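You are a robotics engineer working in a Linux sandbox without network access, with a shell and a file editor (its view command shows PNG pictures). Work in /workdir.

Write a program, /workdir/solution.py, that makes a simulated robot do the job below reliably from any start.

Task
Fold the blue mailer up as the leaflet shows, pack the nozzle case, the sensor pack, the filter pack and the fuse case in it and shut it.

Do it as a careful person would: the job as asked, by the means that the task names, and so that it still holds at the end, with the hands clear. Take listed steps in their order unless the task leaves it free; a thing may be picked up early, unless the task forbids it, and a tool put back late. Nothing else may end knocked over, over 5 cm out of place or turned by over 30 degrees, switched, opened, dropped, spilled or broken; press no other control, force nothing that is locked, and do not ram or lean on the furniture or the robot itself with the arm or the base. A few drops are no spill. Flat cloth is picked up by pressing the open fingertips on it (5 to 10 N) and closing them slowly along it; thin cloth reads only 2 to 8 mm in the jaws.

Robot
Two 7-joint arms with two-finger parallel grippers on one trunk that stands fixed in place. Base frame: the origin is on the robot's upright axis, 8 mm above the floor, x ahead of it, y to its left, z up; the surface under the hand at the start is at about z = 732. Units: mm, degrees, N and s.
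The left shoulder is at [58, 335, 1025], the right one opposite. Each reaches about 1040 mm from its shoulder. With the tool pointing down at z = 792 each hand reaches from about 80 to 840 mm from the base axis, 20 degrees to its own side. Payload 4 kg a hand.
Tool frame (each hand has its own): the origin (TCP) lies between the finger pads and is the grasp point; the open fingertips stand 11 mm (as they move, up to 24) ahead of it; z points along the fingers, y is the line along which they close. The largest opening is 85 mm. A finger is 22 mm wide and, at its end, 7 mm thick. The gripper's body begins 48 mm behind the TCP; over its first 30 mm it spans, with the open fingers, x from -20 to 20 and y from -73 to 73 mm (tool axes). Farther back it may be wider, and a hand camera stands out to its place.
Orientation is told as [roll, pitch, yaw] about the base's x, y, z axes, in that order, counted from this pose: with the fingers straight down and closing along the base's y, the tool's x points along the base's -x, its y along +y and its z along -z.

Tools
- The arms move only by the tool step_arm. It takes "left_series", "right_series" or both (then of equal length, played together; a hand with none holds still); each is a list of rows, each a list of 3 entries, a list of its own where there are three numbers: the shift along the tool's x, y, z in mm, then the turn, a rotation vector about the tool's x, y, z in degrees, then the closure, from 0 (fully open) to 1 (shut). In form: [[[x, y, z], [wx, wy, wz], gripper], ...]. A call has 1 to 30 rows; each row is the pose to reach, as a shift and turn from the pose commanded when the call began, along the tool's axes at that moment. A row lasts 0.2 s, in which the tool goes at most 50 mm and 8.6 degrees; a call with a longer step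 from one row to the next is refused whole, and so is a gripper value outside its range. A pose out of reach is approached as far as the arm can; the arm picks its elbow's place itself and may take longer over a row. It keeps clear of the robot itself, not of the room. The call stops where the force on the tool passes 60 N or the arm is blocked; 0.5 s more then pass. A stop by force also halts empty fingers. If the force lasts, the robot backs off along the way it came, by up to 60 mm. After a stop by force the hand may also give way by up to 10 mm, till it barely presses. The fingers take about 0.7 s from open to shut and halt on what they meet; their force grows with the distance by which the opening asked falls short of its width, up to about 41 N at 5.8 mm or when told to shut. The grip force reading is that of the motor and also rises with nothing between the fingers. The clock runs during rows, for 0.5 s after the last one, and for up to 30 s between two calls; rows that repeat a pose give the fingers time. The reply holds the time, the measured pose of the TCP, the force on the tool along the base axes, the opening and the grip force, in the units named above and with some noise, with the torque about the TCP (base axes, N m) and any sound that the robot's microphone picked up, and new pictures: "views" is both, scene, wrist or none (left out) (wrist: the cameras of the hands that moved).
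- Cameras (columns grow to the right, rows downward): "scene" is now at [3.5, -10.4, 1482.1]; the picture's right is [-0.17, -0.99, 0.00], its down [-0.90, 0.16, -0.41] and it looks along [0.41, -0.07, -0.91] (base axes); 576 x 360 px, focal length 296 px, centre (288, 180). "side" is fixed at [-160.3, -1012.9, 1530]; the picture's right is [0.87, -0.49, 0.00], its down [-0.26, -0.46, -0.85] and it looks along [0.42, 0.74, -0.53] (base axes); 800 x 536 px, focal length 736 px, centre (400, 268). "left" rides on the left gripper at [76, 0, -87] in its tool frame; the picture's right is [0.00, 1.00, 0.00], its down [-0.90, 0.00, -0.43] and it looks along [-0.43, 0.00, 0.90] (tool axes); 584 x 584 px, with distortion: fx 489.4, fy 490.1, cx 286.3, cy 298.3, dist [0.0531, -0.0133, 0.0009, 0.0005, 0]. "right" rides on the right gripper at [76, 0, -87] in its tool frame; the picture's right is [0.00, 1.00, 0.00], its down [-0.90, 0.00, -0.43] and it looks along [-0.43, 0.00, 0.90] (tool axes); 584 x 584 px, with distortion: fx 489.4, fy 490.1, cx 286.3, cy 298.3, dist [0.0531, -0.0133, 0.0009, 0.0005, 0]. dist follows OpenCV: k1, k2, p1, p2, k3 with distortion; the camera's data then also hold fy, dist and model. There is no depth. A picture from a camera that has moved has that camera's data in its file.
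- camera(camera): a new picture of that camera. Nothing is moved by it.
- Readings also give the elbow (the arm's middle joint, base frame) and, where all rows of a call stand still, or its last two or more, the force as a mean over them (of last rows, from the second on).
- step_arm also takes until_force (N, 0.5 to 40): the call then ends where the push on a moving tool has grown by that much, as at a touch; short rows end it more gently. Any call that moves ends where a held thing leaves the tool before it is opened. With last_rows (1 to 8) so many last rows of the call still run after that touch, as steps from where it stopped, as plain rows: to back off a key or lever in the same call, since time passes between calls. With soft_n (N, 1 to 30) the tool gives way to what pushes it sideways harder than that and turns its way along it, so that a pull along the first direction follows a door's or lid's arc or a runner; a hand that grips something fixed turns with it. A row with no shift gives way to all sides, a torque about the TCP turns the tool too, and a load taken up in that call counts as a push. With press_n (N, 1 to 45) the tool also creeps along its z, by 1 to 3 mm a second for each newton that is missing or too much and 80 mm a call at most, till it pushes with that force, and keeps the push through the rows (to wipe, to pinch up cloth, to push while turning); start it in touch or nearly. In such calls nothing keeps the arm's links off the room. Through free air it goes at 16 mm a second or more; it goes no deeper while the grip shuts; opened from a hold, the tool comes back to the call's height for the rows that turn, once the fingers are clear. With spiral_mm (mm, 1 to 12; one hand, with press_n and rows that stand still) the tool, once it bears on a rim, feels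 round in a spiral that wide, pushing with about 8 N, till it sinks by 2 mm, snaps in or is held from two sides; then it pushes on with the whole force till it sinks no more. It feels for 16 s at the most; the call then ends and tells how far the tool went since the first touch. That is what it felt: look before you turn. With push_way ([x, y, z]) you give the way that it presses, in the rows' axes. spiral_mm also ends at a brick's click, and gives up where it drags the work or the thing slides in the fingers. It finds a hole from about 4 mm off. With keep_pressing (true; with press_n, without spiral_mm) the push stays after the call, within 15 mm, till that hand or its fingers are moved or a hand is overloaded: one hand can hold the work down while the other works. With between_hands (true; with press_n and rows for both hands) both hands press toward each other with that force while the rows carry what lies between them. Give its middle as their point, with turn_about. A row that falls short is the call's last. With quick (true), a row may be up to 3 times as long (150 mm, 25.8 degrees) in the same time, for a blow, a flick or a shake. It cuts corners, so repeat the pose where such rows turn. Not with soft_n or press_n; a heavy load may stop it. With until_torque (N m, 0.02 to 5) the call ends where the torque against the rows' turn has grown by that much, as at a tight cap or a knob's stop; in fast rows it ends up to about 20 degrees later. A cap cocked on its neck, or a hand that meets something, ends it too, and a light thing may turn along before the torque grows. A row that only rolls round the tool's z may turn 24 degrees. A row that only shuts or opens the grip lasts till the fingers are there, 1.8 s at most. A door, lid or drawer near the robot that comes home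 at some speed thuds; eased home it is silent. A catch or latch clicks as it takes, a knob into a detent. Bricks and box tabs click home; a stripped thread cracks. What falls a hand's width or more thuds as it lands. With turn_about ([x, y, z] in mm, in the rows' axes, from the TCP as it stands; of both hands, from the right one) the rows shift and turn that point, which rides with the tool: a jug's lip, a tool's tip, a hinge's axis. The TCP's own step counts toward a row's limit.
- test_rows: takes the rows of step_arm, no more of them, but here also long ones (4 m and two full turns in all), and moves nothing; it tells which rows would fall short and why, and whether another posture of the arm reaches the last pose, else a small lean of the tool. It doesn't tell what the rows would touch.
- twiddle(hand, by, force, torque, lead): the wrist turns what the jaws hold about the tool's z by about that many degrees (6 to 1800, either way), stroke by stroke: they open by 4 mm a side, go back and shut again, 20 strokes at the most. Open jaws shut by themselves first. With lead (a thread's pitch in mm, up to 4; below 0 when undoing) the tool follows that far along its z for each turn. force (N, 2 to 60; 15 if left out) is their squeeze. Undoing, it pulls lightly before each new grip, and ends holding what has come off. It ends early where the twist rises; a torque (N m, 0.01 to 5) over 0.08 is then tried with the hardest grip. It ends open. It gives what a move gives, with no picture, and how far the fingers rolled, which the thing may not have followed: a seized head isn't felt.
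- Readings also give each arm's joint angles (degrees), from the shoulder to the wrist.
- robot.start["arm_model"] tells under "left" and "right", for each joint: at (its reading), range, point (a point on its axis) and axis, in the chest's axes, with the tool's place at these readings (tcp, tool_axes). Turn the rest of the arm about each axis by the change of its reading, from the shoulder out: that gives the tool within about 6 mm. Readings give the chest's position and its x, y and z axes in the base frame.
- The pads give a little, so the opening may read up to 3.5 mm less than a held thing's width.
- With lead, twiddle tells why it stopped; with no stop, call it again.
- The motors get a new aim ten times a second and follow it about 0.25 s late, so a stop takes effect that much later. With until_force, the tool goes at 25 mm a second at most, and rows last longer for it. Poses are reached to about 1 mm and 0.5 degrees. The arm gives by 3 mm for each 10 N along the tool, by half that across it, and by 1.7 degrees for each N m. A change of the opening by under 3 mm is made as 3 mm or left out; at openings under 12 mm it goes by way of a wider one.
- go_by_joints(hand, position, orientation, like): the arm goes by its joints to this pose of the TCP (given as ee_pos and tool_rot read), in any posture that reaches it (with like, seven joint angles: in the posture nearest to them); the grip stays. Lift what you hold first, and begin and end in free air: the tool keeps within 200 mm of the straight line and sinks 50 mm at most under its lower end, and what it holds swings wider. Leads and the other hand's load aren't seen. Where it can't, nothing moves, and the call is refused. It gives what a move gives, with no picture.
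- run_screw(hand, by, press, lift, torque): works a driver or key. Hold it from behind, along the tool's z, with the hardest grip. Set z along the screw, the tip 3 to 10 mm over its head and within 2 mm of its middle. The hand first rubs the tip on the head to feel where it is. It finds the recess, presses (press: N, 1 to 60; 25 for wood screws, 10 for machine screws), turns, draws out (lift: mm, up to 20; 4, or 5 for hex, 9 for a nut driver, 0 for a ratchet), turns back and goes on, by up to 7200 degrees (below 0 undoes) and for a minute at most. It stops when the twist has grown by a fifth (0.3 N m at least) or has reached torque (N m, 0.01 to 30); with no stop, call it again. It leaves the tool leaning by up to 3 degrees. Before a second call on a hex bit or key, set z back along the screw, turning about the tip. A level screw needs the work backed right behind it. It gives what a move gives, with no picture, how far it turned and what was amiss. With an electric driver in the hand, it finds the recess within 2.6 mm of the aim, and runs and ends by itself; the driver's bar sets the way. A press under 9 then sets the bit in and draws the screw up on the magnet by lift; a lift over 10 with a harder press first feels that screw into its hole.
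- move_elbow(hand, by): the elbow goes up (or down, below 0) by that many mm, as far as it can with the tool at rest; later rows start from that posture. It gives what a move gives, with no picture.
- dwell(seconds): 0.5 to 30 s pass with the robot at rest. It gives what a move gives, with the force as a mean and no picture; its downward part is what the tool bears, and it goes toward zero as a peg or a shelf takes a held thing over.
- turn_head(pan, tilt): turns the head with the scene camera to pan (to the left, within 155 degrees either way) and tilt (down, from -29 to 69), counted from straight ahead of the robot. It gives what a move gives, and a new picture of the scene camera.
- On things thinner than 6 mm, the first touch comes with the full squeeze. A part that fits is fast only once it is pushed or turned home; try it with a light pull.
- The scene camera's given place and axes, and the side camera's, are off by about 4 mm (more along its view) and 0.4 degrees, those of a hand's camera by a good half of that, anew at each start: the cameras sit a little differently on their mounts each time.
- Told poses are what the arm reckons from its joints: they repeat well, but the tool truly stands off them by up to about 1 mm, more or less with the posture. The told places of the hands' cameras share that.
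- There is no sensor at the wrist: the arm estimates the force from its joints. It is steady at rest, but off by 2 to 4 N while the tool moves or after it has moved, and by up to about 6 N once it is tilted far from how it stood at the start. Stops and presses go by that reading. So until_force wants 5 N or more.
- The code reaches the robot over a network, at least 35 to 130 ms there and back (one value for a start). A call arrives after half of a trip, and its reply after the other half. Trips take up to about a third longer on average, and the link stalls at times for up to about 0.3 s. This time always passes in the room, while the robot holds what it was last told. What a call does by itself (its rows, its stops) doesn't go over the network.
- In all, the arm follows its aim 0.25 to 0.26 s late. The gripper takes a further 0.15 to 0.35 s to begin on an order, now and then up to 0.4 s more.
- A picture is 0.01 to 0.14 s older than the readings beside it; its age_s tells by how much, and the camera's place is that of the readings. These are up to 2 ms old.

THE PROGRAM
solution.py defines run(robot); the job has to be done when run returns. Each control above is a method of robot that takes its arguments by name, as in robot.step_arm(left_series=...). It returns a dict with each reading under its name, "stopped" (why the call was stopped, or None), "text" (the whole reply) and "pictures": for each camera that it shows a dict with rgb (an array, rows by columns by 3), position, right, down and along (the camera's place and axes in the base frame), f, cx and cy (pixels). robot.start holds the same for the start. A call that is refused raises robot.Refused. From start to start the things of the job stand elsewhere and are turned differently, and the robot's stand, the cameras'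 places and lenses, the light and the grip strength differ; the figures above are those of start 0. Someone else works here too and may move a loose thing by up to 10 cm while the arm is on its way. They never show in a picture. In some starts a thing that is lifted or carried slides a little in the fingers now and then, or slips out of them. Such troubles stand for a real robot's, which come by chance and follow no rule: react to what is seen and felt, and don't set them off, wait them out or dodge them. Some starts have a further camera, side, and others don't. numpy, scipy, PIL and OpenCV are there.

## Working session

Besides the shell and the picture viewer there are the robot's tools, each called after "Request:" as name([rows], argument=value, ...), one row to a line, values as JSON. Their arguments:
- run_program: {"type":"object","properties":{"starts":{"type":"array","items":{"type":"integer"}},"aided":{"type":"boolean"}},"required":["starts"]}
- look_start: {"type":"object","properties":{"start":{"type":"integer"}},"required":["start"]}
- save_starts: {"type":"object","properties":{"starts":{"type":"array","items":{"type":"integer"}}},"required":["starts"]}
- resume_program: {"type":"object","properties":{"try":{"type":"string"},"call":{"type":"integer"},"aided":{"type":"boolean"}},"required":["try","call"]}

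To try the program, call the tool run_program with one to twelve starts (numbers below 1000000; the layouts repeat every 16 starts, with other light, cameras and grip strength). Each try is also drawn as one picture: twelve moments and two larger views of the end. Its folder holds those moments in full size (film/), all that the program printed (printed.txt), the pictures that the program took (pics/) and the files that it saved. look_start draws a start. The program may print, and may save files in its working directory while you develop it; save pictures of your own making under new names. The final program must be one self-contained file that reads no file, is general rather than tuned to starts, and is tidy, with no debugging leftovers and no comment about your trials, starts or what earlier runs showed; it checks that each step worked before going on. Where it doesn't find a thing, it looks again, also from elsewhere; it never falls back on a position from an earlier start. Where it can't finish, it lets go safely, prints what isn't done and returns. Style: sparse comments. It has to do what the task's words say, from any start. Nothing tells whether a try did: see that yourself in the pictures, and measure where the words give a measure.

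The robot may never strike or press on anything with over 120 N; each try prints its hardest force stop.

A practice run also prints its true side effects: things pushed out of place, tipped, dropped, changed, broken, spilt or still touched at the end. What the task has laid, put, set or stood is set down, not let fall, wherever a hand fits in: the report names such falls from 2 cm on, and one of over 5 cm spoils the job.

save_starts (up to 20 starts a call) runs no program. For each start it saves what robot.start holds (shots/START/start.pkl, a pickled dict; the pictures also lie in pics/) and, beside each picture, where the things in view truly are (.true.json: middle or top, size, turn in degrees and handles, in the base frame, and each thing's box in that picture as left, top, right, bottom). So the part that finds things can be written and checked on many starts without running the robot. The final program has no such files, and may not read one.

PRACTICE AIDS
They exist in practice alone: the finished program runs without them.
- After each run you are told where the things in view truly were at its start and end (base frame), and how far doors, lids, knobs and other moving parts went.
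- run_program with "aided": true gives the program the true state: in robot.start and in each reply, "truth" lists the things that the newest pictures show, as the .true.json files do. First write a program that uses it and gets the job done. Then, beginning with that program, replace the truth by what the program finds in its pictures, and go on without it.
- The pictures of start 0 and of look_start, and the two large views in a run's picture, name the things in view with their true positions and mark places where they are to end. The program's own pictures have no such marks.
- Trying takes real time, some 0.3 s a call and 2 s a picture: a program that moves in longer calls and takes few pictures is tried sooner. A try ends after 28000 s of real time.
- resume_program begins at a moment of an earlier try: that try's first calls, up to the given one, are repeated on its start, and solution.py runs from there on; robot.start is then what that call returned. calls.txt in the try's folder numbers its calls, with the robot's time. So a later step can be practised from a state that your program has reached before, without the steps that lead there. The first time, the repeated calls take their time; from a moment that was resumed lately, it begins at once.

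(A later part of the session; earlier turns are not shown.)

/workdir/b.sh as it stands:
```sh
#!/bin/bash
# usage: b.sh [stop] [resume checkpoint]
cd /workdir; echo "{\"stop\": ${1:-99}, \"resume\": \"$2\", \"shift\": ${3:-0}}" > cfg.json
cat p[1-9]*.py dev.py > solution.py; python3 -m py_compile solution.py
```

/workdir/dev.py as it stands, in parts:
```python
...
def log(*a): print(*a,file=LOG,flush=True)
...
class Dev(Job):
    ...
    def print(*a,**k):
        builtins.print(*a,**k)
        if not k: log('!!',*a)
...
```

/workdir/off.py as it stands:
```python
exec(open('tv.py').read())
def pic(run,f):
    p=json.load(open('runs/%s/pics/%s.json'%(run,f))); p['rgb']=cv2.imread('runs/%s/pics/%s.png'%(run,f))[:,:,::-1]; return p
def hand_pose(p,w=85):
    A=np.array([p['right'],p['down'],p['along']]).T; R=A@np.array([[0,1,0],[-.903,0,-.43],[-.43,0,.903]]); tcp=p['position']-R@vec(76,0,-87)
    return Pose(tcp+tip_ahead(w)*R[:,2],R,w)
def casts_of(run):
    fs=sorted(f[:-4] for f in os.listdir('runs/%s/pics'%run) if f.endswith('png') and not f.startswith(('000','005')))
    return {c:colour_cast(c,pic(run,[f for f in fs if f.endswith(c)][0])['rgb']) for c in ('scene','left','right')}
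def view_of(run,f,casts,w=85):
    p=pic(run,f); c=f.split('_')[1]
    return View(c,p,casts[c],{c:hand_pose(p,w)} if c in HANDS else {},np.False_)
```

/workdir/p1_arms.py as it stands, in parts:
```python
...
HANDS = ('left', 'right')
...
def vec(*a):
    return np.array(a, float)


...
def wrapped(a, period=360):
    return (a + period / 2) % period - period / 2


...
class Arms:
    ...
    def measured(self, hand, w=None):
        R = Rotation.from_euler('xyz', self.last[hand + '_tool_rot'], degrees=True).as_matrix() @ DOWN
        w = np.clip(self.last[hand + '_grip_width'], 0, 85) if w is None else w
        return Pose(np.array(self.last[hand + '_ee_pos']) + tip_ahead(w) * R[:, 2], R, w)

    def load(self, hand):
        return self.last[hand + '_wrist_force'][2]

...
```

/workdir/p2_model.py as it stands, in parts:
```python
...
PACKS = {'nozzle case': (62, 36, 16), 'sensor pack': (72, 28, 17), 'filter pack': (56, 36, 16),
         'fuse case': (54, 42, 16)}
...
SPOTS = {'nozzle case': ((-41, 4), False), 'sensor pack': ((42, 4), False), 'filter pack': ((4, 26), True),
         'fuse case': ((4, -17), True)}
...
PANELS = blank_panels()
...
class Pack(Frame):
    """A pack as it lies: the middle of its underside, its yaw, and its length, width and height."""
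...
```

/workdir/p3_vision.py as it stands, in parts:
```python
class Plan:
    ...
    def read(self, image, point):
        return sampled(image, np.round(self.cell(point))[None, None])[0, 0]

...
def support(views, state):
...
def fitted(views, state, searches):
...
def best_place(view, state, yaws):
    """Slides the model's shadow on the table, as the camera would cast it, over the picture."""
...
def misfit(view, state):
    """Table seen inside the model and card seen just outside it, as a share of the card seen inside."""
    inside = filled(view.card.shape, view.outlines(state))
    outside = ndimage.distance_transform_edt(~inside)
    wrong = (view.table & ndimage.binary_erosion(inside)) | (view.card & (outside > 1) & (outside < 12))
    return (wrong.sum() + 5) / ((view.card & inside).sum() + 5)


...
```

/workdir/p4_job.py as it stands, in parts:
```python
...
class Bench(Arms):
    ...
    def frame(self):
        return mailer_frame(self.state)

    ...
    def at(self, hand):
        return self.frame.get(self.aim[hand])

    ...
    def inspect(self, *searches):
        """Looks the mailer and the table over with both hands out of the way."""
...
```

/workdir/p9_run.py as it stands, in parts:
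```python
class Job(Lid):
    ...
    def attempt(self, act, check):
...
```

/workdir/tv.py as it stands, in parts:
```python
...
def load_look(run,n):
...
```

Request:
run_program(starts=[107], aided=true)

```text
start 107: the program ran to its end; ended at 47 s after 33 calls; force stops 0; side effects: none; picture: runs/086_start107/film.png
truly, at the start (base frame, mm): blue mailer middle [450.0, -12.0, 733.0], turned -85.0 degrees; nozzle case middle [554.0, 310.0, 740.0], turned 117.0 degrees; blue mailer inside top [454.0, -12.0, 735.0], turned -85.0 degrees; sensor pack middle [669.0, 152.0, 740.0], turned 82.0 degrees; filter pack middle [373.0, -278.0, 740.0], turned 125.0 degrees; fuse case middle [466.0, -384.0, 740.0], turned 49.0 degrees; blue mailer right inner wall middle [466.0, -202.0, 733.0], turned to 0.0 degrees (shut 90.0, open 0.0); blue mailer right wall top middle [464.0, -171.0, 733.0], turned to 0.0 degrees (shut 90.0, open 0.0); blue mailer right outer wall middle [461.0, -139.0, 733.0], turned to -0.0 degrees (shut 90.0, open 0.0); blue mailer right back ear middle [544.0, -124.0, 733.0], turned to 0.0 degrees (shut 90.0, open 0.0); blue mailer right front ear middle [377.0, -139.0, 733.0], turned to -0.0 degrees (shut 90.0, open 0.0); blue mailer left inner wall middle [433.0, 177.0, 733.0], turned to 0.0 degrees (shut 90.0, open 0.0); blue mailer left wall top middle [436.0, 146.0, 733.0], turned to 0.0 degrees (shut 90.0, open 0.0); blue mailer left back ear middle [522.0, 114.0, 733.0], turned to 0.0 degrees (shut 90.0, open 0.0); blue mailer right lid wing middle [628.0, -105.0, 733.0], turned to 0.0 degrees (shut 90.0, open 0.0); blue mailer left outer wall middle [438.0, 114.0, 733.0], turned to -0.0 degrees (shut 90.0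, open 0.0)
truly, at the end (base frame, mm): blue mailer middle [450.0, -12.0, 733.0], turned -85.0 degrees; nozzle case middle [554.0, 310.0, 740.0], turned 117.0 degrees; blue mailer inside top [454.0, -12.0, 735.0], turned -85.0 degrees; sensor pack middle [669.0, 152.0, 740.0], turned 82.0 degrees; filter pack middle [373.0, -278.0, 740.0], turned 125.0 degrees; fuse case middle [466.0, -384.0, 740.0], turned 49.0 degrees; blue mailer left wall top middle [436.0, 146.0, 733.0], turned to 0.0 degrees (shut 90.0, open 0.0); blue mailer left inner wall middle [433.0, 177.0, 733.0], turned to 0.0 degrees (shut 90.0, open 0.0); blue mailer right wall top middle [464.0, -171.0, 733.0], turned to 0.0 degrees (shut 90.0, open 0.0); blue mailer left outer wall middle [439.0, 114.0, 733.0], turned to -0.0 degrees (shut 90.0, open 0.0); blue mailer right outer wall middle [461.0, -139.0, 733.0], turned to 0.0 degrees (shut 90.0, open 0.0); blue mailer right inner wall middle [466.0, -202.0, 733.0], turned to 0.0 degrees (shut 90.0, open 0.0); blue mailer right front ear middle [377.0, -139.0, 733.0], turned to 0.0 degrees (shut 90.0, open 0.0); blue mailer left back ear middle [523.0, 114.0, 733.0], turned to 0.0 degrees (shut 90.0, open 0.0); blue mailer left front ear middle [356.0, 100.0, 733.0], turned to 0.0 degrees (shut 90.0, open 0.0); blue mailer right back ear middle [544.0, -124.0, 733.0], turned to 0.0 degrees (shut 90.0, open 0.0)
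truly, parts that move: blue mailer right inner wall turns from 90 (shut) to 0 (open) degrees: 0 at the start, 0 to 0 on the way, 0 at the end; blue mailer right wall top turns from 90 (shut) to 0 (open) degrees: 0 at the start, 0 to 0 on the way, 0 at the end; blue mailer right outer wall turns from 90 (shut) to 0 (open) degrees: -0 at the start, -0 to -0 on the way, 0 at the end; blue mailer right back ear turns from 90 (shut) to 0 (open) degrees: 0 at the start, 0 to 0 on the way, 0 at the end; blue mailer right front ear turns from 90 (shut) to 0 (open) degrees: -0 at the start, -0 to -0 on the way, 0 at the end; blue mailer left inner wall turns from 90 (shut) to 0 (open) degrees: 0 at the start, 0 to 0 on the way, 0 at the end; blue mailer left wall top turns from 90 (shut) to 0 (open) degrees: 0 at the start, 0 to 0 on the way, 0 at the end; blue mailer left back ear turns from 90 (shut) to 0 (open) degrees: 0 at the start, 0 to 0 on the way, 0 at the end
tries 0:1@33
```

```bash
cd /workdir && cat > exp.py <<'EOF'
s.aim={h:s.measured(h) for h in HANDS}
s.state.update({k:90. for k in PANELS if k!='base'}); s.state.update(x=446,y=1,yaw=-90,lid=-20,flap=42,back=89); s.state['left wing']=s.state['right wing']=98
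s.locked=set(HANDS); s.goal=s.facing; s.packed=set(PACKS)
for n,((x,y),lw) in SPOTS.items(): s.packs[n]=Pack(s.frame.at(x,y,1.4),-90+90*(not lw),PACKS[n])
s.inspect()
orig=s.wing_is_bent; cnt=[0]
def fake(h):
    cnt[0]+=1; r=orig(h); log('WING',h,r); return True if cnt[0]<=2 else r
s.wing_is_bent=fake
print(s.attempt(s.shut,s.is_shut))
EOF
./b.sh 99 runs/086_start107/cp1.pkl
```

```text
(no output)
```

Request:
resume_program(try="081_start107", call=491, aided=true)

```text
start 107: the program ran to its end; ended at 917 s after 124 calls; force stops 0; side effects: none; picture: runs/087_start107/film.png
truly, at the start (base frame, mm): blue mailer middle [450.0, -12.0, 733.0], turned -85.0 degrees; nozzle case middle [554.0, 310.0, 740.0], turned 117.0 degrees; blue mailer inside top [454.0, -12.0, 735.0], turned -85.0 degrees; sensor pack middle [669.0, 152.0, 740.0], turned 82.0 degrees; filter pack middle [373.0, -278.0, 740.0], turned 125.0 degrees; fuse case middle [466.0, -384.0, 740.0], turned 49.0 degrees; blue mailer right inner wall middle [466.0, -202.0, 733.0], turned to 0.0 degrees (shut 90.0, open 0.0); blue mailer right wall top middle [464.0, -171.0, 733.0], turned to 0.0 degrees (shut 90.0, open 0.0); blue mailer right outer wall middle [461.0, -139.0, 733.0], turned to -0.0 degrees (shut 90.0, open 0.0); blue mailer right back ear middle [544.0, -124.0, 733.0], turned to 0.0 degrees (shut 90.0, open 0.0); blue mailer right front ear middle [377.0, -139.0, 733.0], turned to -0.0 degrees (shut 90.0, open 0.0); blue mailer left inner wall middle [433.0, 177.0, 733.0], turned to 0.0 degrees (shut 90.0, open 0.0); blue mailer left wall top middle [436.0, 146.0, 733.0], turned to 0.0 degrees (shut 90.0, open 0.0); blue mailer left back ear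 middle [522.0, 114.0, 733.0], turned to 0.0 degrees (shut 90.0, open 0.0); blue mailer right lid wing middle [628.0, -105.0, 733.0], turned to 0.0 degrees (shut 90.0, open 0.0); blue mailer left outer wall middle [438.0, 114.0, 733.0], turned to -0.0 degrees (shut 90.0, open 0.0)
truly, at the end (base frame, mm): blue mailer middle [381.0, 36.0, 733.0], turned -103.0 degrees; nozzle case middle [396.0, 88.0, 743.0], turned -20.0 degrees; blue mailer inside top [385.0, 35.0, 735.0], turned -103.0 degrees; sensor pack middle [372.0, -28.0, 743.0], turned -12.0 degrees; filter pack middle [398.0, 22.0, 743.0], turned -104.0 degrees; fuse case middle [356.0, 33.0, 743.0], turned -109.0 degrees; blue mailer right lid wing middle [390.0, -60.0, 844.0], turned to 77.3 degrees (shut 90.0, open 0.0); blue mailer left lid wing middle [430.0, 111.0, 844.0], turned to 98.6 degrees (shut 90.0, open 0.0); blue mailer tuck flap middle [407.0, 30.0, 914.0], turned to 50.5 degrees (shut 90.0, open 0.0); blue mailer right wall top middle [359.0, -57.0, 790.0], turned to 95.0 degrees (shut 90.0, open 0.0); blue mailer left wall top middle [403.0, 129.0, 790.0], turned to 91.5 degrees (shut 90.0, open 0.0); blue mailer lid middle [431.0, 24.0, 845.0], turned to 3.0 degrees (shut 90.0, open 0.0); blue mailer right outer wall middle [358.0, -60.0, 762.0], turned to 89.6 degrees (shut 90.0, open 0.0); blue mailer left front ear middle [372.0, 136.0, 761.0], turned to 89.6 degrees (shut 90.0, open 0.0); blue mailer right back ear middle [389.0, -64.0, 760.0], turned to 89.5 degrees (shut 90.0, open 0.0); blue mailer right inner wall middle [360.0, -53.0, 762.0], turned to 85.3 degrees (shut 90.0, open 0.0)
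truly, parts that move: blue mailer right inner wall turns from 90 (shut) to 0 (open) degrees: 0 at the start, 0 to 86.6 on the way, 85.3 at the end; blue mailer right wall top turns from 90 (shut) to 0 (open) degrees: 0 at the start, 0 to 95 on the way, 95 at the end; blue mailer right outer wall turns from 90 (shut) to 0 (open) degrees: -0 at the start, -0 to 89.6 on the way, 89.6 at the end; blue mailer right back ear turns from 90 (shut) to 0 (open) degrees: 0 at the start, 0 to 89.5 on the way, 89.5 at the end; blue mailer right front ear turns from 90 (shut) to 0 (open) degrees: -0 at the start, -0 to 89.5 on the way, 89.5 at the end; blue mailer left inner wall turns from 90 (shut) to 0 (open) degrees: 0 at the start, 0 to 87.7 on the way, 87.7 at the end; blue mailer left wall top turns from 90 (shut) to 0 (open) degrees: 0 at the start, 0 to 91.6 on the way, 91.5 at the end; blue mailer left back ear turns from 90 (shut) to 0 (open) degrees: 0 at the start, 0 to 90 on the way, 89.5 at the end
Setback: a wing has caught on a side wall
Setback: the mailer does not look as expected
Setback: the mailer has moved
Setback: the mailer has moved
Setback: the fingers have missed the front wall
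Setback: the mailer has moved
Setback: the fingers have missed the front wall
Setback: the fingers have missed the front wall
Setback: the fingers have missed the front wall
False
```

```bash
cd /workdir && grep -v joints runs/087*/log.txt | sed -E 's/ [LR](o|t|i|fe|be)=[0-9/nan-]*//g; s/ front=[0-9/na]*//' | cut -c1-170 | head -90
```

```text
34 t759 stand_by:2 |l -159.8,-9.9,229.5 w85.0 F-1,1,1 |r 160.7,-10.0,228.9 w85.0 F-1,1,1 M1,4 y1 Lw=99 Rw=77 flap=40
  LOOK 37 449.9,-0.2,731.5 -89.5 err -0.2,0.1,0.1 0.5 mis 0.072,0.082,0.094-0 back=88/-0 lid=-12/-13 flap=45/40 Lw=98/99 Rw=98/77 0.8s
38 t760 stand_by:2 |l -160.9,-8.8,229.7 w85.0 F-2,1,2 |r 160.2,-11.5,229.5 w85.0 F-1,-0,1 M-0,0 y1 Lw=99 lid=-13 Rw=77 flap=40
  LOOK 41 450.0,0.3,731.5 -89.4 err 0.3,0.0,0.1 0.4 mis 0.068,0.078,0.091-0 back=89/-0 lid=-12/-13 flap=45/40 Lw=101/99 Rw=87/77 0.8s
WING left True
42 t762 stand_by:2 |l -160.4,-8.6,229.8 w85.0 F-2,1,1 |r 159.5,-12.0,229.6 w85.0 F-1,-0,1 M0,0 y0 Lw=99 lid=-13 Rw=77 flap=40
  LOOK 45 450.0,0.2,731.5 -89.4 err 0.2,0.0,0.1 0.4 mis 0.070,0.081,0.089-0 back=89/-0 lid=-12/-13 flap=45/40 Lw=101/99 Rw=81/77 0.6s
WING right False
46 t764 approach:2 |l -103.4,-4.9,138.7 w60.1 F-1,2,-0 M0,0 y0 Lw=99 lid=-13 Rw=77 flap=40
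  LOOK 50 450.2,0.2,731.5 -89.5 err 0.2,-0.2,0.1 0.5 mis 0.069,0.057,0.092 back=89/-0 lid=-13/-13 flap=45/40 Lw=101/99 Rw=81/77 0.5s
51 t766 press:2 |l -102.7,-5.6,63.0 w60.1 F-0,2,1 M0,-0 y0 back=89 Lw=99 lid=-13 Rw=77
52 t768 press:6 |l -102.3,-3.8,56.6 w62.0 F-2,-2,25 M0,-0 y0 back=89 Lw=99 lid=-13 Rw=77
53 t769 press:6 |l -101.9,-3.7,56.5 w62.0 F-3,-3,33 M0,-0 y0 back=89 Lw=99 lid=-13 Rw=77
  LOOK 56 450.3,0.1,731.5 -89.6 err 0.1,-0.3,0.1 0.6 mis 0.075,0.020,0.093 back=89/89 lid=-12/-13 flap=45/40 Lw=101/99 Rw=81/77 0.5s
57 t772 tuck_flap:4 |r 0.1,57.9,160.1 w70.4 F-2,0,-0 M0,-0 y1 Lw=99 lid=-13 Rw=77 flap=40
    ~~ 58 blue mailer 450,0,733 -> 418,-5,733 tilt 0
    ~~ 58 nozzle case 454,58,743 -> 433,47,743 tilt 0
    ~~ 58 sensor pack 452,-63,743 -> 408,-69,743 tilt 0
    ~~ 58 filter pack 473,-4,743 -> 435,-19,743 tilt 0
    ~~ 58 fuse case 431,-5,743 -> 393,-7,743 tilt 0
    >> 58 stopped in row 10 (left hand): the held thing left the tool; the commanded pose is now the measured one
59 t777 play:13 |r 0.4,-50.8,141.1 w73.9 F5,-1,22 M5,-32 y-14 Lw=99 lid=28 Rw=77 flap=41
59 t777 tuck_flap:6 |r 0.4,-50.8,141.1 w73.9 F5,-1,22 M5,-32 y-14 Lw=99 lid=28 Rw=77 flap=41
!! Setback: a wing has caught on a side wall
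    ~~ 60 blue mailer 418,-5,733 -> 395,-7,733 tilt 0
    ~~ 60 nozzle case 433,47,743 -> 405,45,743 tilt 0
    ~~ 60 sensor pack 409,-69,743 -> 392,-72,743 tilt 0
    ~~ 60 filter pack 435,-19,743 -> 413,-19,743 tilt 0
    ~~ 60 fuse case 393,-7,743 -> 370,-12,743 tilt 0
60 t779 withdraw:10 |r -0.1,-40.9,226.8 w85.0 F-3,2,-1 M7,-55 y-8 back=91 Lw=99 lid=4 flap=42
61 t782 withdraw:10 |l -128.3,-4.6,145.0 w60.5 F-1,1,1 M7,-55 y-8 back=91 Lw=99 lid=4 Rw=77 flap=42
62 t784 stand_by:2 |l -160.0,-9.2,229.8 w85.0 F0,2,-0 |r 157.3,-8.2,227.6 w85.0 F-2,1,0 M7,-55 y-8 Lw=99 lid=4 Rw=77 flap=42
  LOOK 65 301.7,5.6,731.5 -97.8 err -0.2,94.2,0.1 -0.2 mis 0.173,0.195,0.216 back=76/91 lid=-29/4 flap=90/42 Lw=101/99 Rw=81/77 1.2s
!! Setback: the mailer does not look as expected
66 t787 withdraw:10 |l -171.9,116.0,229.8 w85.0 F-0,2,-0 M-0,94 y-0 Lw=99 lid=4 Rw=77 flap=42
67 t789 withdraw:10 |r 142.1,162.3,230.1 w85.0 F0,0,-1 M-0,94 y-0 Lw=99 lid=4 Rw=77 flap=42
    ~~ 68 blue mailer 395,-7,733 -> 381,36,733 tilt 0
    ~~ 68 nozzle case 405,45,743 -> 396,88,743 tilt 0
    ~~ 68 sensor pack 392,-72,743 -> 372,-28,743 tilt 0
    ~~ 68 filter pack 413,-19,743 -> 398,22,743 tilt 0
    ~~ 68 fuse case 370,-12,743 -> 356,33,743 tilt 0
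68 t792 approach:2 |r -0.1,-55.5,97.7 w34.3 F-2,-1,0 M-41,74 y-5 Lw=99 lid=3 Rw=77 flap=50
  LOOK 72 295.1,10.8,731.5 -96.4 err -34.6,82.6,0.1 -6.6 mis 3.157,0.215,0.690 back=77/91 lid=-28/3 flap=90/50 Lw=101/99 Rw=81/77 0.6s
!! Setback: the mailer has moved
73 t794 withdraw:10 |l -163.7,127.4,230.0 w85.0 F-1,2,0 M-35,83 y-7 Lw=99 lid=3 Rw=77 flap=50
74 t798 withdraw:10 |r 4.5,-48.1,206.7 w34.3 F-0,1,0 M-35,83 y-7 Lw=99 lid=3 Rw=77 flap=50
75 t800 stand_by:2 |l -160.4,56.6,229.6 w85.0 F-1,2,-2 |r 158.1,92.6,229.1 w84.7 F-0,-1,0 M-35,83 y-7 Lw=99 lid=3 Rw=77 flap=50
  LOOK 78 314.5,48.3,731.5 -99.3 err 1.3,67.6,0.1 -3.7 mis 0.134,0.198,0.137 back=80/91 lid=-21/3 flap=86/50 Lw=101/99 Rw=81/77 1.0s
79 t803 approach:2 |r 0.6,-55.7,97.0 w34.1 F-1,-0,1 M1,68 y-4 Lw=99 lid=3 Rw=77 flap=50
    >> ELBOW 79 right 163,-141,1387
  LOOK 83 319.5,49.8,731.5 -102.7 err -0.1,63.0,0.1 -0.3 mis 0.090,0.200,0.307 back=81/91 lid=-20/3 flap=84/50 Lw=101/99 Rw=81/77 0.6s
!! Setback: the mailer has moved
84 t806 withdraw:10 |l -122.1,22.9,229.3 w85.0 F-1,1,0 M-0,63 y-0 Lw=99 lid=3 Rw=77 flap=50
85 t808 withdraw:10 |r 6.9,-60.9,206.7 w34.1 F-1,1,-1 M-0,63 y-0 Lw=99 lid=3 Rw=77 flap=50
86 t810 stand_by:2 |l -154.8,16.3,229.2 w85.0 F-0,2,-0 |r 158.1,86.5,229.6 w85.0 F-3,-1,2 M-0,63 y-0 Lw=99 lid=3 Rw=77 flap=50
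  LOOK 89 326.5,46.4,731.5 -100.5 err 0.3,55.5,0.1 -2.5 mis 0.145,0.187,0.165 back=83/91 lid=-17/3 flap=83/50 Lw=101/99 Rw=81/77 1.0s
90 t814 approach:2 |r 0.5,-55.2,98.0 w34.1 F-0,-0,1 M0,55 y-3 Lw=99 lid=3 Rw=77 flap=50
    >> ELBOW 90 right 157,-135,1385
  LOOK 94 327.2,48.0,731.5 -103.3 err -0.6,55.1,0.1 0.3 mis 0.099,0.179,0.393 back=83/91 lid=-17/3 flap=83/50 Lw=101/99 Rw=81/77 0.5s
95 t819 lead_mailer:5 |r 0.8,-55.1,27.8 w0.0 F-2,1,-1 M-1,55 y0 back=91 Lw=99
    >> ELBOW 95 right 171,-88,1351
!! Setback: the fingers have missed the front wall
96 t821 withdraw:10 |l -154.8,6.9,229.2 w85.0 F-2,2,0 M-1,55 y0 back=91 Lw=99
97 t824 withdraw:10 |r 0.8,-54.2,137.5 w0.0 F-0,1,-1 M-1,55 y0 Lw=99 lid=3 Rw=77 flap=50
    >> ELBOW 97 right 138,-147,1396
98 t826 stand_by:2 |l -152.7,7.1,229.3 w85.0 F-2,2,1 |r 158.3,81.1,229.5 w85.0 F-1,-1,2 M-1,55 y0 Lw=99 lid=3 Rw=77 flap=50
99 t828 stand_by:5 |r 402.3,137.5,249.3 w85.0 F-2,1,0 M-1,55 y0 back=91 Lw=99 lid=3 Rw=77 flap=50
  HOME right 9,6,28,113,-11,65,-56 -> -46,14,-28,104,7,64,15
101 t836 stand_by:7 |r 158.6,80.6,228.8 w85.0 F-0,1,-1 M-1,55 y0 Lw=99 lid=3 Rw=77 flap=50
  LOOK 104 325.7,46.4,731.5 -100.4 err 0.2,56.3,0.1 -2.6 mis 0.141,0.185,0.163 back=83/91 lid=-18/3 flap=90/50 Lw=101/99 Rw=81/77 0.7s
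105 t839 approach:2 |r 2.0,-57.5,95.9 w33.7 F-1,1,1 M0,56 y-3 Lw=99 lid=3 Rw=77 flap=50
    >> ELBOW 105 right 164,-138,1384
  LOOK 109 309.1,52.1,731.5 -103.3 err -0.8,73.6,0.1 0.3 mis 0.116,0.183,0.398 back=76/91 lid=-24/3 flap=90/50 Lw=101/99 Rw=81/77 0.7s
!! Setback: the mailer has moved
110 t842 withdraw:10 |l -152.2,25.3,229.1 w85.0 F-2,2,-0 M-1,74 y0 Lw=99 lid=3 Rw=77 flap=50
111 t845 withdraw:10 |r 8.2,-40.1,204.8 w33.7 F-3,-1,-1 M-1,74 y0 Lw=99 lid=3 Rw=77 flap=50
112 t848 stand_by:2 |l -156.7,25.0,229.1 w85.0 F-2,2,-1 |r 154.8,98.6,228.7 w84.7 F-2,-1,-1 M-1,74 y0 Lw=99 lid=3 Rw=77 flap=50
  LOOK 115 325.8,46.2,731.5 -100.4 err 0.0,56.1,0.1 -2.6 mis 0.145,0.188,0.164 back=81/91 lid=-15/3 flap=90/50 Lw=101/99 Rw=81/77 1.2s
116 t852 approach:2 |r 1.4,-57.4,96.7 w34.3 F-1,1,1 M0,56 y-3 Lw=99 lid=3 Rw=77 flap=50
    >> ELBOW 116 right 154,-133,1384
  LOOK 120 327.2,48.0,731.5 -103.1 err -0.5,55.1,0.1 0.1 mis 0.111,0.177,0.394 back=81/91 lid=-15/3 flap=90/50 Lw=101/99 Rw=81/77 0.5s
121 t858 lead_mailer:5 |r 2.2,-56.7,27.0 w0.0 F-0,0,3 M-0,55 y0 back=91 Lw=99
    >> ELBOW 121 right 174,-89,1350
!! Setback: the fingers have missed the front wall
122 t860 withdraw:10 |l -156.6,7.0,229.1 w85.0 F-1,3,-0 M-0,55 y0 back=91 Lw=99
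123 t863 withdraw:10 |r 2.8,-57.6,135.0 w0.0 F-2,1,-0 M-0,55 y0 Lw=99 lid=3 Rw=77 flap=50
    >> ELBOW 123 right 143,-149,1396
124 t865 stand_by:2 |l -152.2,8.0,228.9 w85.0 F-2,2,-0 |r 159.8,80.5,228.3 w84.7 F-2,-1,-0 M-0,55 y0 Lw=99 lid=3 Rw=77 flap=50
  LOOK 127 324.7,46.8,731.5 -100.4 err 0.5,57.3,0.1 -2.6 mis 0.140,0.185,0.159 back=81/91 lid=-15/3 flap=90/50 Lw=101/99 Rw=81/77 0.9s
128 t869 approach:2 |r 1.8,-57.0,96.6 w34.3 F1,-0,0 M1,57 y-3 Lw=99 lid=3 Rw=77 flap=50
```

```bash
cd /workdir && cat > /tmp/t.py <<'EOF'
exec(open('off.py').read())
run='087_start107'; S=[{'lid': range(-30, 91, 4), 'flap': (45, 60, 90)}]
top=pickle.load(open('runs/086_start107/cp1.pkl','rb'))['job']['top']
def show(tag,V,s,T):
    m=T['blue mailer']; print(tag,'err',(vec(*m['centre'])[:2]-(s['x'],s['y'])).round(1),round(wrapped(m['yaw']-s['yaw']),1),'lid %.0f/%.0f flap %.0f back %.0f'%(s['lid'],T['lid']['now'],s['flap'],s['back']),'sup %.0f'%support(V,s),[round(misfit(v,s),3) for v in V])
b0=load_look(run,65)[1]
for n in (65,78,89):
    V,b,a,T=load_look(run,n); show('was',V,a,T); yaws=b0['yaw']+np.arange(-75,76,5)
    show(' local',V,fitted(V,b0,S),T)
    p=best_place(V[0],b0,yaws); show(' place',V,p,T); show(' fit',V,fitted(V,p,S),T)
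    show(' refined first',V,fitted(V,fitted(V,p,[]),S),T)
    for lid in (-30,-14,2,18,34):
        t=time.time(); p=best_place(V[0],{**b0,'lid':lid},yaws); show('  lid %d'%lid,V,fitted(V,p,S),T)
print(time.time()-t)
EOF
python3 /tmp/t.py
```

```text
was err [ 93.3 -12.6] -0.2 lid -29/4 flap 90 back 76 sup 14443 [np.float64(0.173), np.float64(0.195), np.float64(0.216)]
 local err [-57.1   8.3] -0.1 lid 47/4 flap 46 back 86 sup 5540 [np.float64(0.296), np.float64(0.857), np.float64(0.793)]
 place err [ 91. -19.] 11.6 lid -12/4 flap 45 back 89 sup 7574 [np.float64(0.706), np.float64(0.315), np.float64(0.271)]
 fit err [ 93.3 -12.6] -0.2 lid -29/4 flap 90 back 76 sup 14443 [np.float64(0.173), np.float64(0.195), np.float64(0.216)]
 refined first err [ 93.4 -12.6] -0.2 lid -28/4 flap 90 back 76 sup 14439 [np.float64(0.173), np.float64(0.195), np.float64(0.216)]
  lid -30 err [131.9 -33.7] 11.9 lid -31/4 flap 45 back 88 sup 3128 [np.float64(0.645), np.float64(0.543), np.float64(0.578)]
  lid -14 err [ 94.2 -14.2] 1.5 lid -30/4 flap 44 back 87 sup 9796 [np.float64(0.175), np.float64(0.349), np.float64(0.238)]
  lid 2 err [1.2 0.2] -0.0 lid 4/4 flap 37 back 91 sup 23756 [np.float64(0.125), np.float64(0.07), np.float64(0.02)]
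  lid 18 err [1.2 0.2] -0.0 lid 4/4 flap 37 back 91 sup 23748 [np.float64(0.125), np.float64(0.07), np.float64(0.02)]
  lid 34 err [-57.2   8.3] -0.0 lid 47/4 flap 46 back 86 sup 5544 [np.float64(0.296), np.float64(0.857), np.float64(0.794)]
was err [ 66.5 -12.3] -3.7 lid -21/3 flap 86 back 80 sup 17484 [np.float64(0.134), np.float64(0.199), np.float64(0.137)]
 local err [-42.   42.3] -17.7 lid 52/3 flap 50 back 83 sup 7250 [np.float64(1.166), np.float64(0.256), np.float64(1.065)]
 place err [ 81. -20.] 1.6 lid -12/3 flap 45 back 89 sup 6360 [np.float64(0.697), np.float64(0.472), np.float64(0.36)]
 fit err [ 78.6 -19.9] 2.9 lid -30/3 flap 43 back 89 sup 13437 [np.float64(0.135), np.float64(0.215), np.float64(0.259)]
 refined first err [ 90.1 -21. ] 0.8 lid -31/3 flap 40 back 86 sup 12623 [np.float64(0.139), np.float64(0.22), np.float64(0.279)]
  lid -30 err [135.2 -26.9] 6.1 lid -31/3 flap 45 back 88 sup 1162 [np.float64(0.781), np.float64(0.491), np.float64(2.971)]
  lid -14 err [ 89.8 -21.7] 2.4 lid -29/3 flap 37 back 89 sup 10626 [np.float64(0.154), np.float64(0.301), np.float64(0.321)]
  lid 2 err [ 60.5 -10.9] -3.8 lid -27/3 flap 86 back 86 sup 17628 [np.float64(0.133), np.float64(0.195), np.float64(0.135)]
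  lid 18 err [0.4 0.3] 0.2 lid 3/3 flap 46 back 91 sup 22753 [np.float64(0.119), np.float64(0.106), np.float64(0.032)]
  lid 34 err [-55.9  13.6] -0.2 lid 38/3 flap 40 back 91 sup 10109 [np.float64(0.323), np.float64(0.449), np.float64(0.644)]
was err [ 54.5 -10.4] -2.5 lid -17/3 flap 83 back 83 sup 17709 [np.float64(0.145), np.float64(0.188), np.float64(0.165)]
 local err [-58.3   8.9] -12.9 lid 41/3 flap 46 back 90 sup 7616 [np.float64(0.321), np.float64(0.408), np.float64(0.989)]
 place err [ 81. -20.] 1.6 lid -12/3 flap 45 back 89 sup 6445 [np.float64(0.719), np.float64(0.447), np.float64(0.378)]
 fit err [ 89.2 -21.2] 0.8 lid -28/3 flap 53 back 80 sup 14285 [np.float64(0.145), np.float64(0.206), np.float64(0.27)]
 refined first err [ 89.7 -20.9] 0.4 lid -30/3 flap 48 back 88 sup 10232 [np.float64(0.249), np.float64(0.331), np.float64(0.31)]
  lid -30 err [137.6 -27.1] 5.9 lid -31/3 flap 45 back 88 sup 780 [np.float64(0.808), np.float64(0.468), np.float64(9.19)]
  lid -14 err [ 89.2 -21.7] 1.4 lid -31/3 flap 44 back 90 sup 10386 [np.float64(0.226), np.float64(0.319), np.float64(0.308)]
  lid 2 err [50.1 -9.5] -2.5 lid -22/3 flap 90 back 88 sup 17873 [np.float64(0.145), np.float64(0.185), np.float64(0.163)]
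  lid 18 err [-0.1  0.6] 0.2 lid 4/3 flap 46 back 91 sup 22515 [np.float64(0.131), np.float64(0.102), np.float64(0.053)]
  lid 34 err [-56.3  11.9] -3.4 lid 35/3 flap 36 back 94 sup 9686 [np.float64(0.323), np.float64(0.417), np.float64(0.718)]
0.5172033309936523
```

```bash
cd /workdir && ls && wc -l p*.py && cat exp.py && cat b.sh && cat ed.py
```

```text
__pycache__
b.sh
c1.py
c2.py
cfg.json
cl2.py
clash.py
dbg.py
dev.py
ds.py
e1.py
e10.py
e2.py
e3.py
e4.py
e5.py
e6.py
e7.py
e8.py
e9.py
ed.py
ev_lab.py
ev_scene.py
exp.py
fold.py
keep
l2.sh
l3.sh
l4.sh
lg.sh
lib.py
lint.py
mk.sh
model.py
mont.py
o16.py
off.py
p1_arms.py
p2_model.py
p3_vision.py
p4_job.py
p5_sides.py
p6_lid.py
p9_run.py
pics
probe.py
r.py
r_lid.py
r_roll.py
runs
shots
sm.sh
solution.py
start0
t.py
t1.py
t2.py
t3.py
tr.py
tv.py
v
vis.py
  177 p1_arms.py
  121 p2_model.py
  334 p3_vision.py
  542 p4_job.py
  167 p5_sides.py
  212 p6_lid.py
   48 p9_run.py
    7 probe.py
 1608 total
s.aim={h:s.measured(h) for h in HANDS}
s.state.update({k:90. for k in PANELS if k!='base'}); s.state.update(x=446,y=1,yaw=-90,lid=-20,flap=42,back=89); s.state['left wing']=s.state['right wing']=98
s.locked=set(HANDS); s.goal=s.facing; s.packed=set(PACKS)
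for n,((x,y),lw) in SPOTS.items(): s.packs[n]=Pack(s.frame.at(x,y,1.4),-90+90*(not lw),PACKS[n])
s.inspect()
orig=s.wing_is_bent; cnt=[0]
def fake(h):
    cnt[0]+=1; r=orig(h); log('WING',h,r); return True if cnt[0]<=2 else r
s.wing_is_bent=fake
print(s.attempt(s.shut,s.is_shut))
#!/bin/bash
# usage: b.sh [stop] [resume checkpoint]
cd /workdir; echo "{\"stop\": ${1:-99}, \"resume\": \"$2\", \"shift\": ${3:-0}}" > cfg.json
cat p[1-9]*.py dev.py > solution.py; python3 -m py_compile solution.py
def sub(f,a,b):
    s=open(f).read(); assert s.count(a)==1,(f,a,s.count(a)); open(f,'w').write(s.replace(a,b))
def fn(f,name,new):
    """replace a def (method or function) by new text"""
    import re
    s=open(f).read(); m=re.search(r'^( *)def '+name+r'\(.*?(?=\n\n+(?:\1|)(?:def |class |@|[A-Z_]+ = )|\n*\Z)',s,re.S|re.M); assert m,name
    open(f,'w').write(s[:m.start()]+new.strip('\n')+s[m.end():])
```

```bash
cd /workdir && cat p1_arms.py p2_model.py
```

```text
"""Folds the blue mailer, packs the four spares in it and shuts it."""
import itertools
import re
from contextlib import suppress
from functools import partial

import cv2
import numpy as np
from scipy import ndimage, optimize
from scipy.spatial import cKDTree
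from scipy.spatial.transform import Rotation

HANDS = ('left', 'right')
OTHER = {'left': 'right', 'right': 'left'}
SIDE = {'left': -1, 'right': 1}
X, Y, Z = np.eye(3)
DOWN = np.diag([-1., 1., -1.])
LOWEST_BEARING = {'left': -215, 'right': -145}
SHOULDER = np.array([58., 335.])


class Setback(Exception):
    """A step did not go as planned."""


def vec(*a):
    return np.array(a, float)


def cosd(a):
    return np.cos(np.radians(a))


def sind(a):
    return np.sin(np.radians(a))


def wrapped(a, period=360):
    return (a + period / 2) % period - period / 2


def turn(axis, degrees=1):
    return cv2.Rodrigues(np.radians(degrees) * np.asarray(axis, float))[0]


def grip_axes(camera_bearing, lean_x=0, lean_y=0):
    """Fingers down, the camera at the given bearing, then the wrist leant towards +x and +y."""
    return turn(X, -lean_y) @ turn(Y, lean_x) @ turn(Z, camera_bearing - 180) @ DOWN


def stretch(hand, points):
    return np.linalg.norm(np.asarray(points)[..., :2] - SHOULDER * (1, -SIDE[hand]), axis=-1)


def tip_ahead(width):
    return np.sqrt(57.5 ** 2 - (width / 2 - 5.7) ** 2) - 33.2


class Pose:
    """A hand: the point between its fingertips, its axes and its opening."""

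    def __init__(self, tip, R, w):
        self.tip, self.R, self.w = np.array(tip, float), R, float(w)

    @property
    def tcp(self):
        return self.tip - tip_ahead(self.w) * self.R[:, 2]

    def moved(self, shift):
        return Pose(self.tip + shift, self.R, self.w)

    def raised(self, dz):
        return self.moved(Z * dz)

    def opened(self, w):
        return Pose(self.tip, self.R, w)

    def turned(self, point, axis, degrees):
        T = turn(axis, degrees)
        return Pose(point + T @ (self.tip - point), T @ self.R, self.w)

    def angles(self, hand):
        """The lean as a level rotation vector, and the camera's bearing within the wrist's range."""
        z = self.R[:, 2]
        lean = np.cross(-Z, z)
        lean *= np.degrees(np.arccos(np.clip(-z[2], -1, 1))) / max(np.linalg.norm(lean), 1e-9)
        x = turn(-lean) @ self.R[:, 0]
        low = LOWEST_BEARING[hand]
        return vec(lean[0], lean[1], (np.degrees(np.arctan2(x[1], x[0])) - low) % 360 + low)

    def towards(self, other, t, hand):
        a = self.angles(hand) * (1 - t) + other.angles(hand) * t
        return Pose(self.tip + (other.tip - self.tip) * t, turn([a[0], a[1], 0]) @ grip_axes(a[2]),
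                    self.w + (other.w - self.w) * t)


class Frame:
    def __init__(self, origin, yaw):
        self.origin, self.yaw, self.R = np.array(origin, float), yaw, turn(Z, yaw)

    def at(self, *point):
        return self.origin + self.R @ vec(*point)

    def local(self, point):
        return self.R.T @ (point - self.origin)

    def put(self, pose):
        return Pose(self.at(*pose.tip), self.R @ pose.R, pose.w)

    def get(self, pose):
        return Pose(self.local(pose.tip), self.R.T @ pose.R, pose.w)

    def towards(self, other, t):
        return Frame(self.origin + (other.origin - self.origin) * t, self.yaw + wrapped(other.yaw - self.yaw) * t)


class Arms:
    """Moves the hands through poses and keeps track of what they were last told."""

    def __init__(self, robot):
        self.robot, self.last, self.clicks, self.carrier = robot, robot.start, 0, None
        self.aim = {hand: self.measured(hand) for hand in HANDS}

    def measured(self, hand, w=None):
        R = Rotation.from_euler('xyz', self.last[hand + '_tool_rot'], degrees=True).as_matrix() @ DOWN
        w = np.clip(self.last[hand + '_grip_width'], 0, 85) if w is None else w
        return Pose(np.array(self.last[hand + '_ee_pos']) + tip_ahead(w) * R[:, 2], R, w)

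    def load(self, hand):
        return self.last[hand + '_wrist_force'][2]

    def wait(self, seconds):
        self.last = self.robot.dwell(seconds=seconds)

    def settle(self, hand):
        """In free air a hand stands where it was told to, which tells its aim after a stop."""
        there = self.measured(hand, self.aim[hand].w)
        if np.linalg.norm(there.tip - self.aim[hand].tip) > 2.5 or np.abs(there.R - self.aim[hand].R).max() > 0.02:
            self.aim[hand] = there

    def row(self, hand, pose):
        aim = self.aim[hand]
        return [(aim.R.T @ (pose.tcp - aim.tcp)).tolist(),
                Rotation.from_matrix(aim.R.T @ pose.R).as_rotvec(degrees=True).tolist(),
                float(np.clip(1 - pose.w / 85, 0, 1))]

    def play(self, paths):
        for i in range(0, len(next(iter(paths.values()))), 30):
            part = {hand: path[i:i + 30] for hand, path in paths.items()}
            self.last = self.robot.step_arm(**{hand + '_series': [self.row(hand, pose) for pose in path]
                                               for hand, path in part.items()})
            self.clicks += self.last['text'].count('click')
            self.aim.update({hand: path[-1] for hand, path in part.items()})
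            stopped = self.last['stopped']
            if stopped or 'short by' in self.last['text']:
                self.aim.update({hand: self.measured(hand, self.aim[hand].w) for hand in (HANDS if stopped else part)})
                # Card that the fingers only pressed on also counts as a held thing.
                let_go = re.search(r'row (\d+).*left the tool', self.last['text'])
                if let_go and not self.carrier:
                    return self.go({hand: path[i + int(let_go[1]):] or path[-1:] for hand, path in paths.items()})
                miss = max(np.linalg.norm(self.aim[hand].tip - path[-1].tip) for hand, path in part.items())
                if stopped or miss > 8:
                    raise Setback(stopped or 'a pose is out of reach')

    def go(self, ways, speed=200):
        """Takes one or both hands through lists of poses, in step with each other."""
        ways = {hand: [self.aim[hand]] + way for hand, way in ways.items()}
        paths = {hand: [] for hand in ways}
        for k in range(1, max(map(len, ways.values()))):
            legs = {hand: (way[min(k, len(way)) - 1], way[min(k, len(way) - 1)]) for hand, way in ways.items()}
            rows = int(np.ceil(max(max(np.linalg.norm(b.tip - a.tip) / min(36, speed * 0.2),
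                                       np.linalg.norm(b.tcp - a.tcp) / 42,
                                       np.linalg.norm(b.angles(hand) - a.angles(hand)) / 7.5, 1)
                                   for hand, (a, b) in legs.items()) - 1e-6))
            for hand, (a, b) in legs.items():
                paths[hand] += [a.towards(b, (i + 1) / rows, hand) for i in range(rows)]
        self.play(paths)


# The mailer's frame: origin under the middle of its base, x along its length, y towards the lid.
CARD = 2.8
PACKS = {'nozzle case': (62, 36, 16), 'sensor pack': (72, 28, 17), 'filter pack': (56, 36, 16),
         'fuse case': (54, 42, 16)}
PACK_HUES = {'nozzle case': (22, 8), 'sensor pack': (49, 8), 'filter pack': (140, 25), 'fuse case': (0, 10)}
LABEL_MARGIN = 6.5
BOX_MIDDLE = (4, 4)
# Where each pack is set down in the box, and whether it is gripped by its ends.
SPOTS = {'nozzle case': ((-41, 4), False), 'sensor pack': ((42, 4), False), 'filter pack': ((4, 26), True),
         'fuse case': ((4, -17), True)}


def both_halves(points):
    return points + [(-x, y) for x, y in points]


def blank_panels():
    """Each panel's parent, a point on its crease, the way it runs from there and its flat outline."""
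    panels = {
        'base': (None, (0, 0), Y, both_halves([(98, -56.5), (98, 56.5)])),
        'front': ('base', (0, -56.5), -Y, both_halves([(95, -113.5), (95, -56.5)])),
        'back': ('base', (0, 56.5), Y, both_halves([(95, 56.5), (95, 113.5)])),
        'lid': ('back', (0, 113.5), Y, both_halves([(87, 113.5), (87, 222.8)])),
        'flap': ('lid', (0, 222.8), Y, both_halves([(83, 222.8), (83, 257), (77, 268), (66, 274)])),
    }
    for hand, side in SIDE.items():
        for part, parent, outline in (
                ('outer', 'base', [(98, -58.5), (155.6, -58.5), (155.6, 58.5), (98, 58.5)]),
                ('top', hand + ' outer', [(155.6, -54.5), (162.2, -54.5), (162.2, 54.5), (155.6, 54.5)]),
                ('inner', hand + ' top', [(162.2, -54.5), (217.8, -51), (217.8, 51), (162.2, 54.5)]),
                ('front ear', 'front', [(95, -112.5), (123, -110.5), (148, -95), (148, -59), (95, -59)]),
                ('back ear', 'back', [(95, 112.5), (123, 110.5), (148, 95), (148, 59), (95, 59)]),
                ('wing', 'lid', [(87, 116), (94, 116.5), (103, 121), (113, 129.5), (123, 142.5), (135.2, 163.5),
                                 (135.2, 200), (87, 217.5)])):
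            panels[f'{hand} {part}'] = (parent, (outline[0][0] * side, 0), X * side,
                                        [(x * side, y) for x, y in outline])
    return panels


PANELS = blank_panels()
EARS = [name for name in PANELS if 'ear' in name]
CORNERS = {name: np.array([(x, y, z) for x, y in panel[3] for z in (0, CARD)]) for name, panel in PANELS.items()}


def mailer_frame(state):
    return Frame([state['x'], state['y'], state['z']], state['yaw'])


def panel_corners(state):
    """The corners of every panel in the base frame, for the mailer's place and crease angles."""
    frame = mailer_frame(state)
    placed = {None: (frame.R, frame.origin)}
    for name, (parent, crease, out, _) in PANELS.items():
        R, origin = placed[parent]
        pivot, bent = vec(*crease, CARD / 2), R @ turn((out[1], -out[0], 0), state[name])
        placed[name] = bent, origin + (R - bent) @ pivot
    return [CORNERS[name] @ placed[name][0].T + placed[name][1] for name in PANELS]


class Pack(Frame):
    """A pack as it lies: the middle of its underside, its yaw, and its length, width and height."""

    def __init__(self, origin, yaw, size):
        super().__init__(origin, yaw)
        self.size = vec(*size)

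    def corners(self):
        return np.vstack([rectangle(self, *self.size[:2], z) for z in (0, self.size[2])])


def rectangle(place, length, width, z=0):
    return np.array([place.at(i * length / 2, j * width / 2, z) for i, j in ((1, 1), (1, -1), (-1, -1), (-1, 1))])


def edge_points(solids):
    """Points along the edges and diagonals of solids that are given by their corners."""
    ends = np.array([pair for corners in solids for pair in itertools.combinations(corners, 2)]).reshape(-1, 2, 3)
    return np.linspace(ends[:, 0], ends[:, 1], 30).reshape(-1, 3)


def finger_blocks(w):
    """One finger as blocks, by their low and high corners: across the pad, outwards, and back from the tip."""
    pad = w / 2
    return [((-11, pad, 0), (11, pad + 7, 38)), ((-7, pad, 6), (7, pad + 12.5, 44)),
            ((-14, pad, 44), (14, pad + 31, 60))]


def finger_corners(pose):
    return [pose.tip + np.array(list(itertools.product(*zip(*block)))) * (1, sign, -1) @ pose.R.T
            for block in finger_blocks(pose.w) for sign in (1, -1)]


def clearance(pose, solids):
    """How far a gripper stays from some solids."""
    points = (edge_points(solids) - pose.tip) @ pose.R * (1, 1, -1)
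    points[:, 1] = np.abs(points[:, 1])
    blocks = finger_blocks(pose.w) + [((-19, 0, 60), (19, 60 + 0.15 * pose.w, 105)), ((-58, 0, 95), (90, 40, 330))]
    return min(np.linalg.norm(points - np.clip(points, low, high), axis=1).min(initial=99) for low, high in blocks)


class Crease:
    """A hinge through point; its panel runs along out when flat and folds towards up."""

    def __init__(self, point, out, up=Z):
        self.point, self.out, self.up = np.array(point, float), out, up

    def along(self, angle):
        return cosd(angle) * self.out + sind(angle) * self.up

    def behind(self, angle):
        return self.along(angle - 90)

    def face(self, angle, radius):
        return self.point + radius * self.along(angle) + 1.3 * self.behind(angle)

    def finger(self, corner, slope):
        """Shut fingers that rise at slope from their leading corner, with the camera behind them."""
        x, z = self.behind(slope), -self.along(slope)
        return Pose(corner + 11 * x, np.array([x, np.cross(z, x), z]).T, 0)
```

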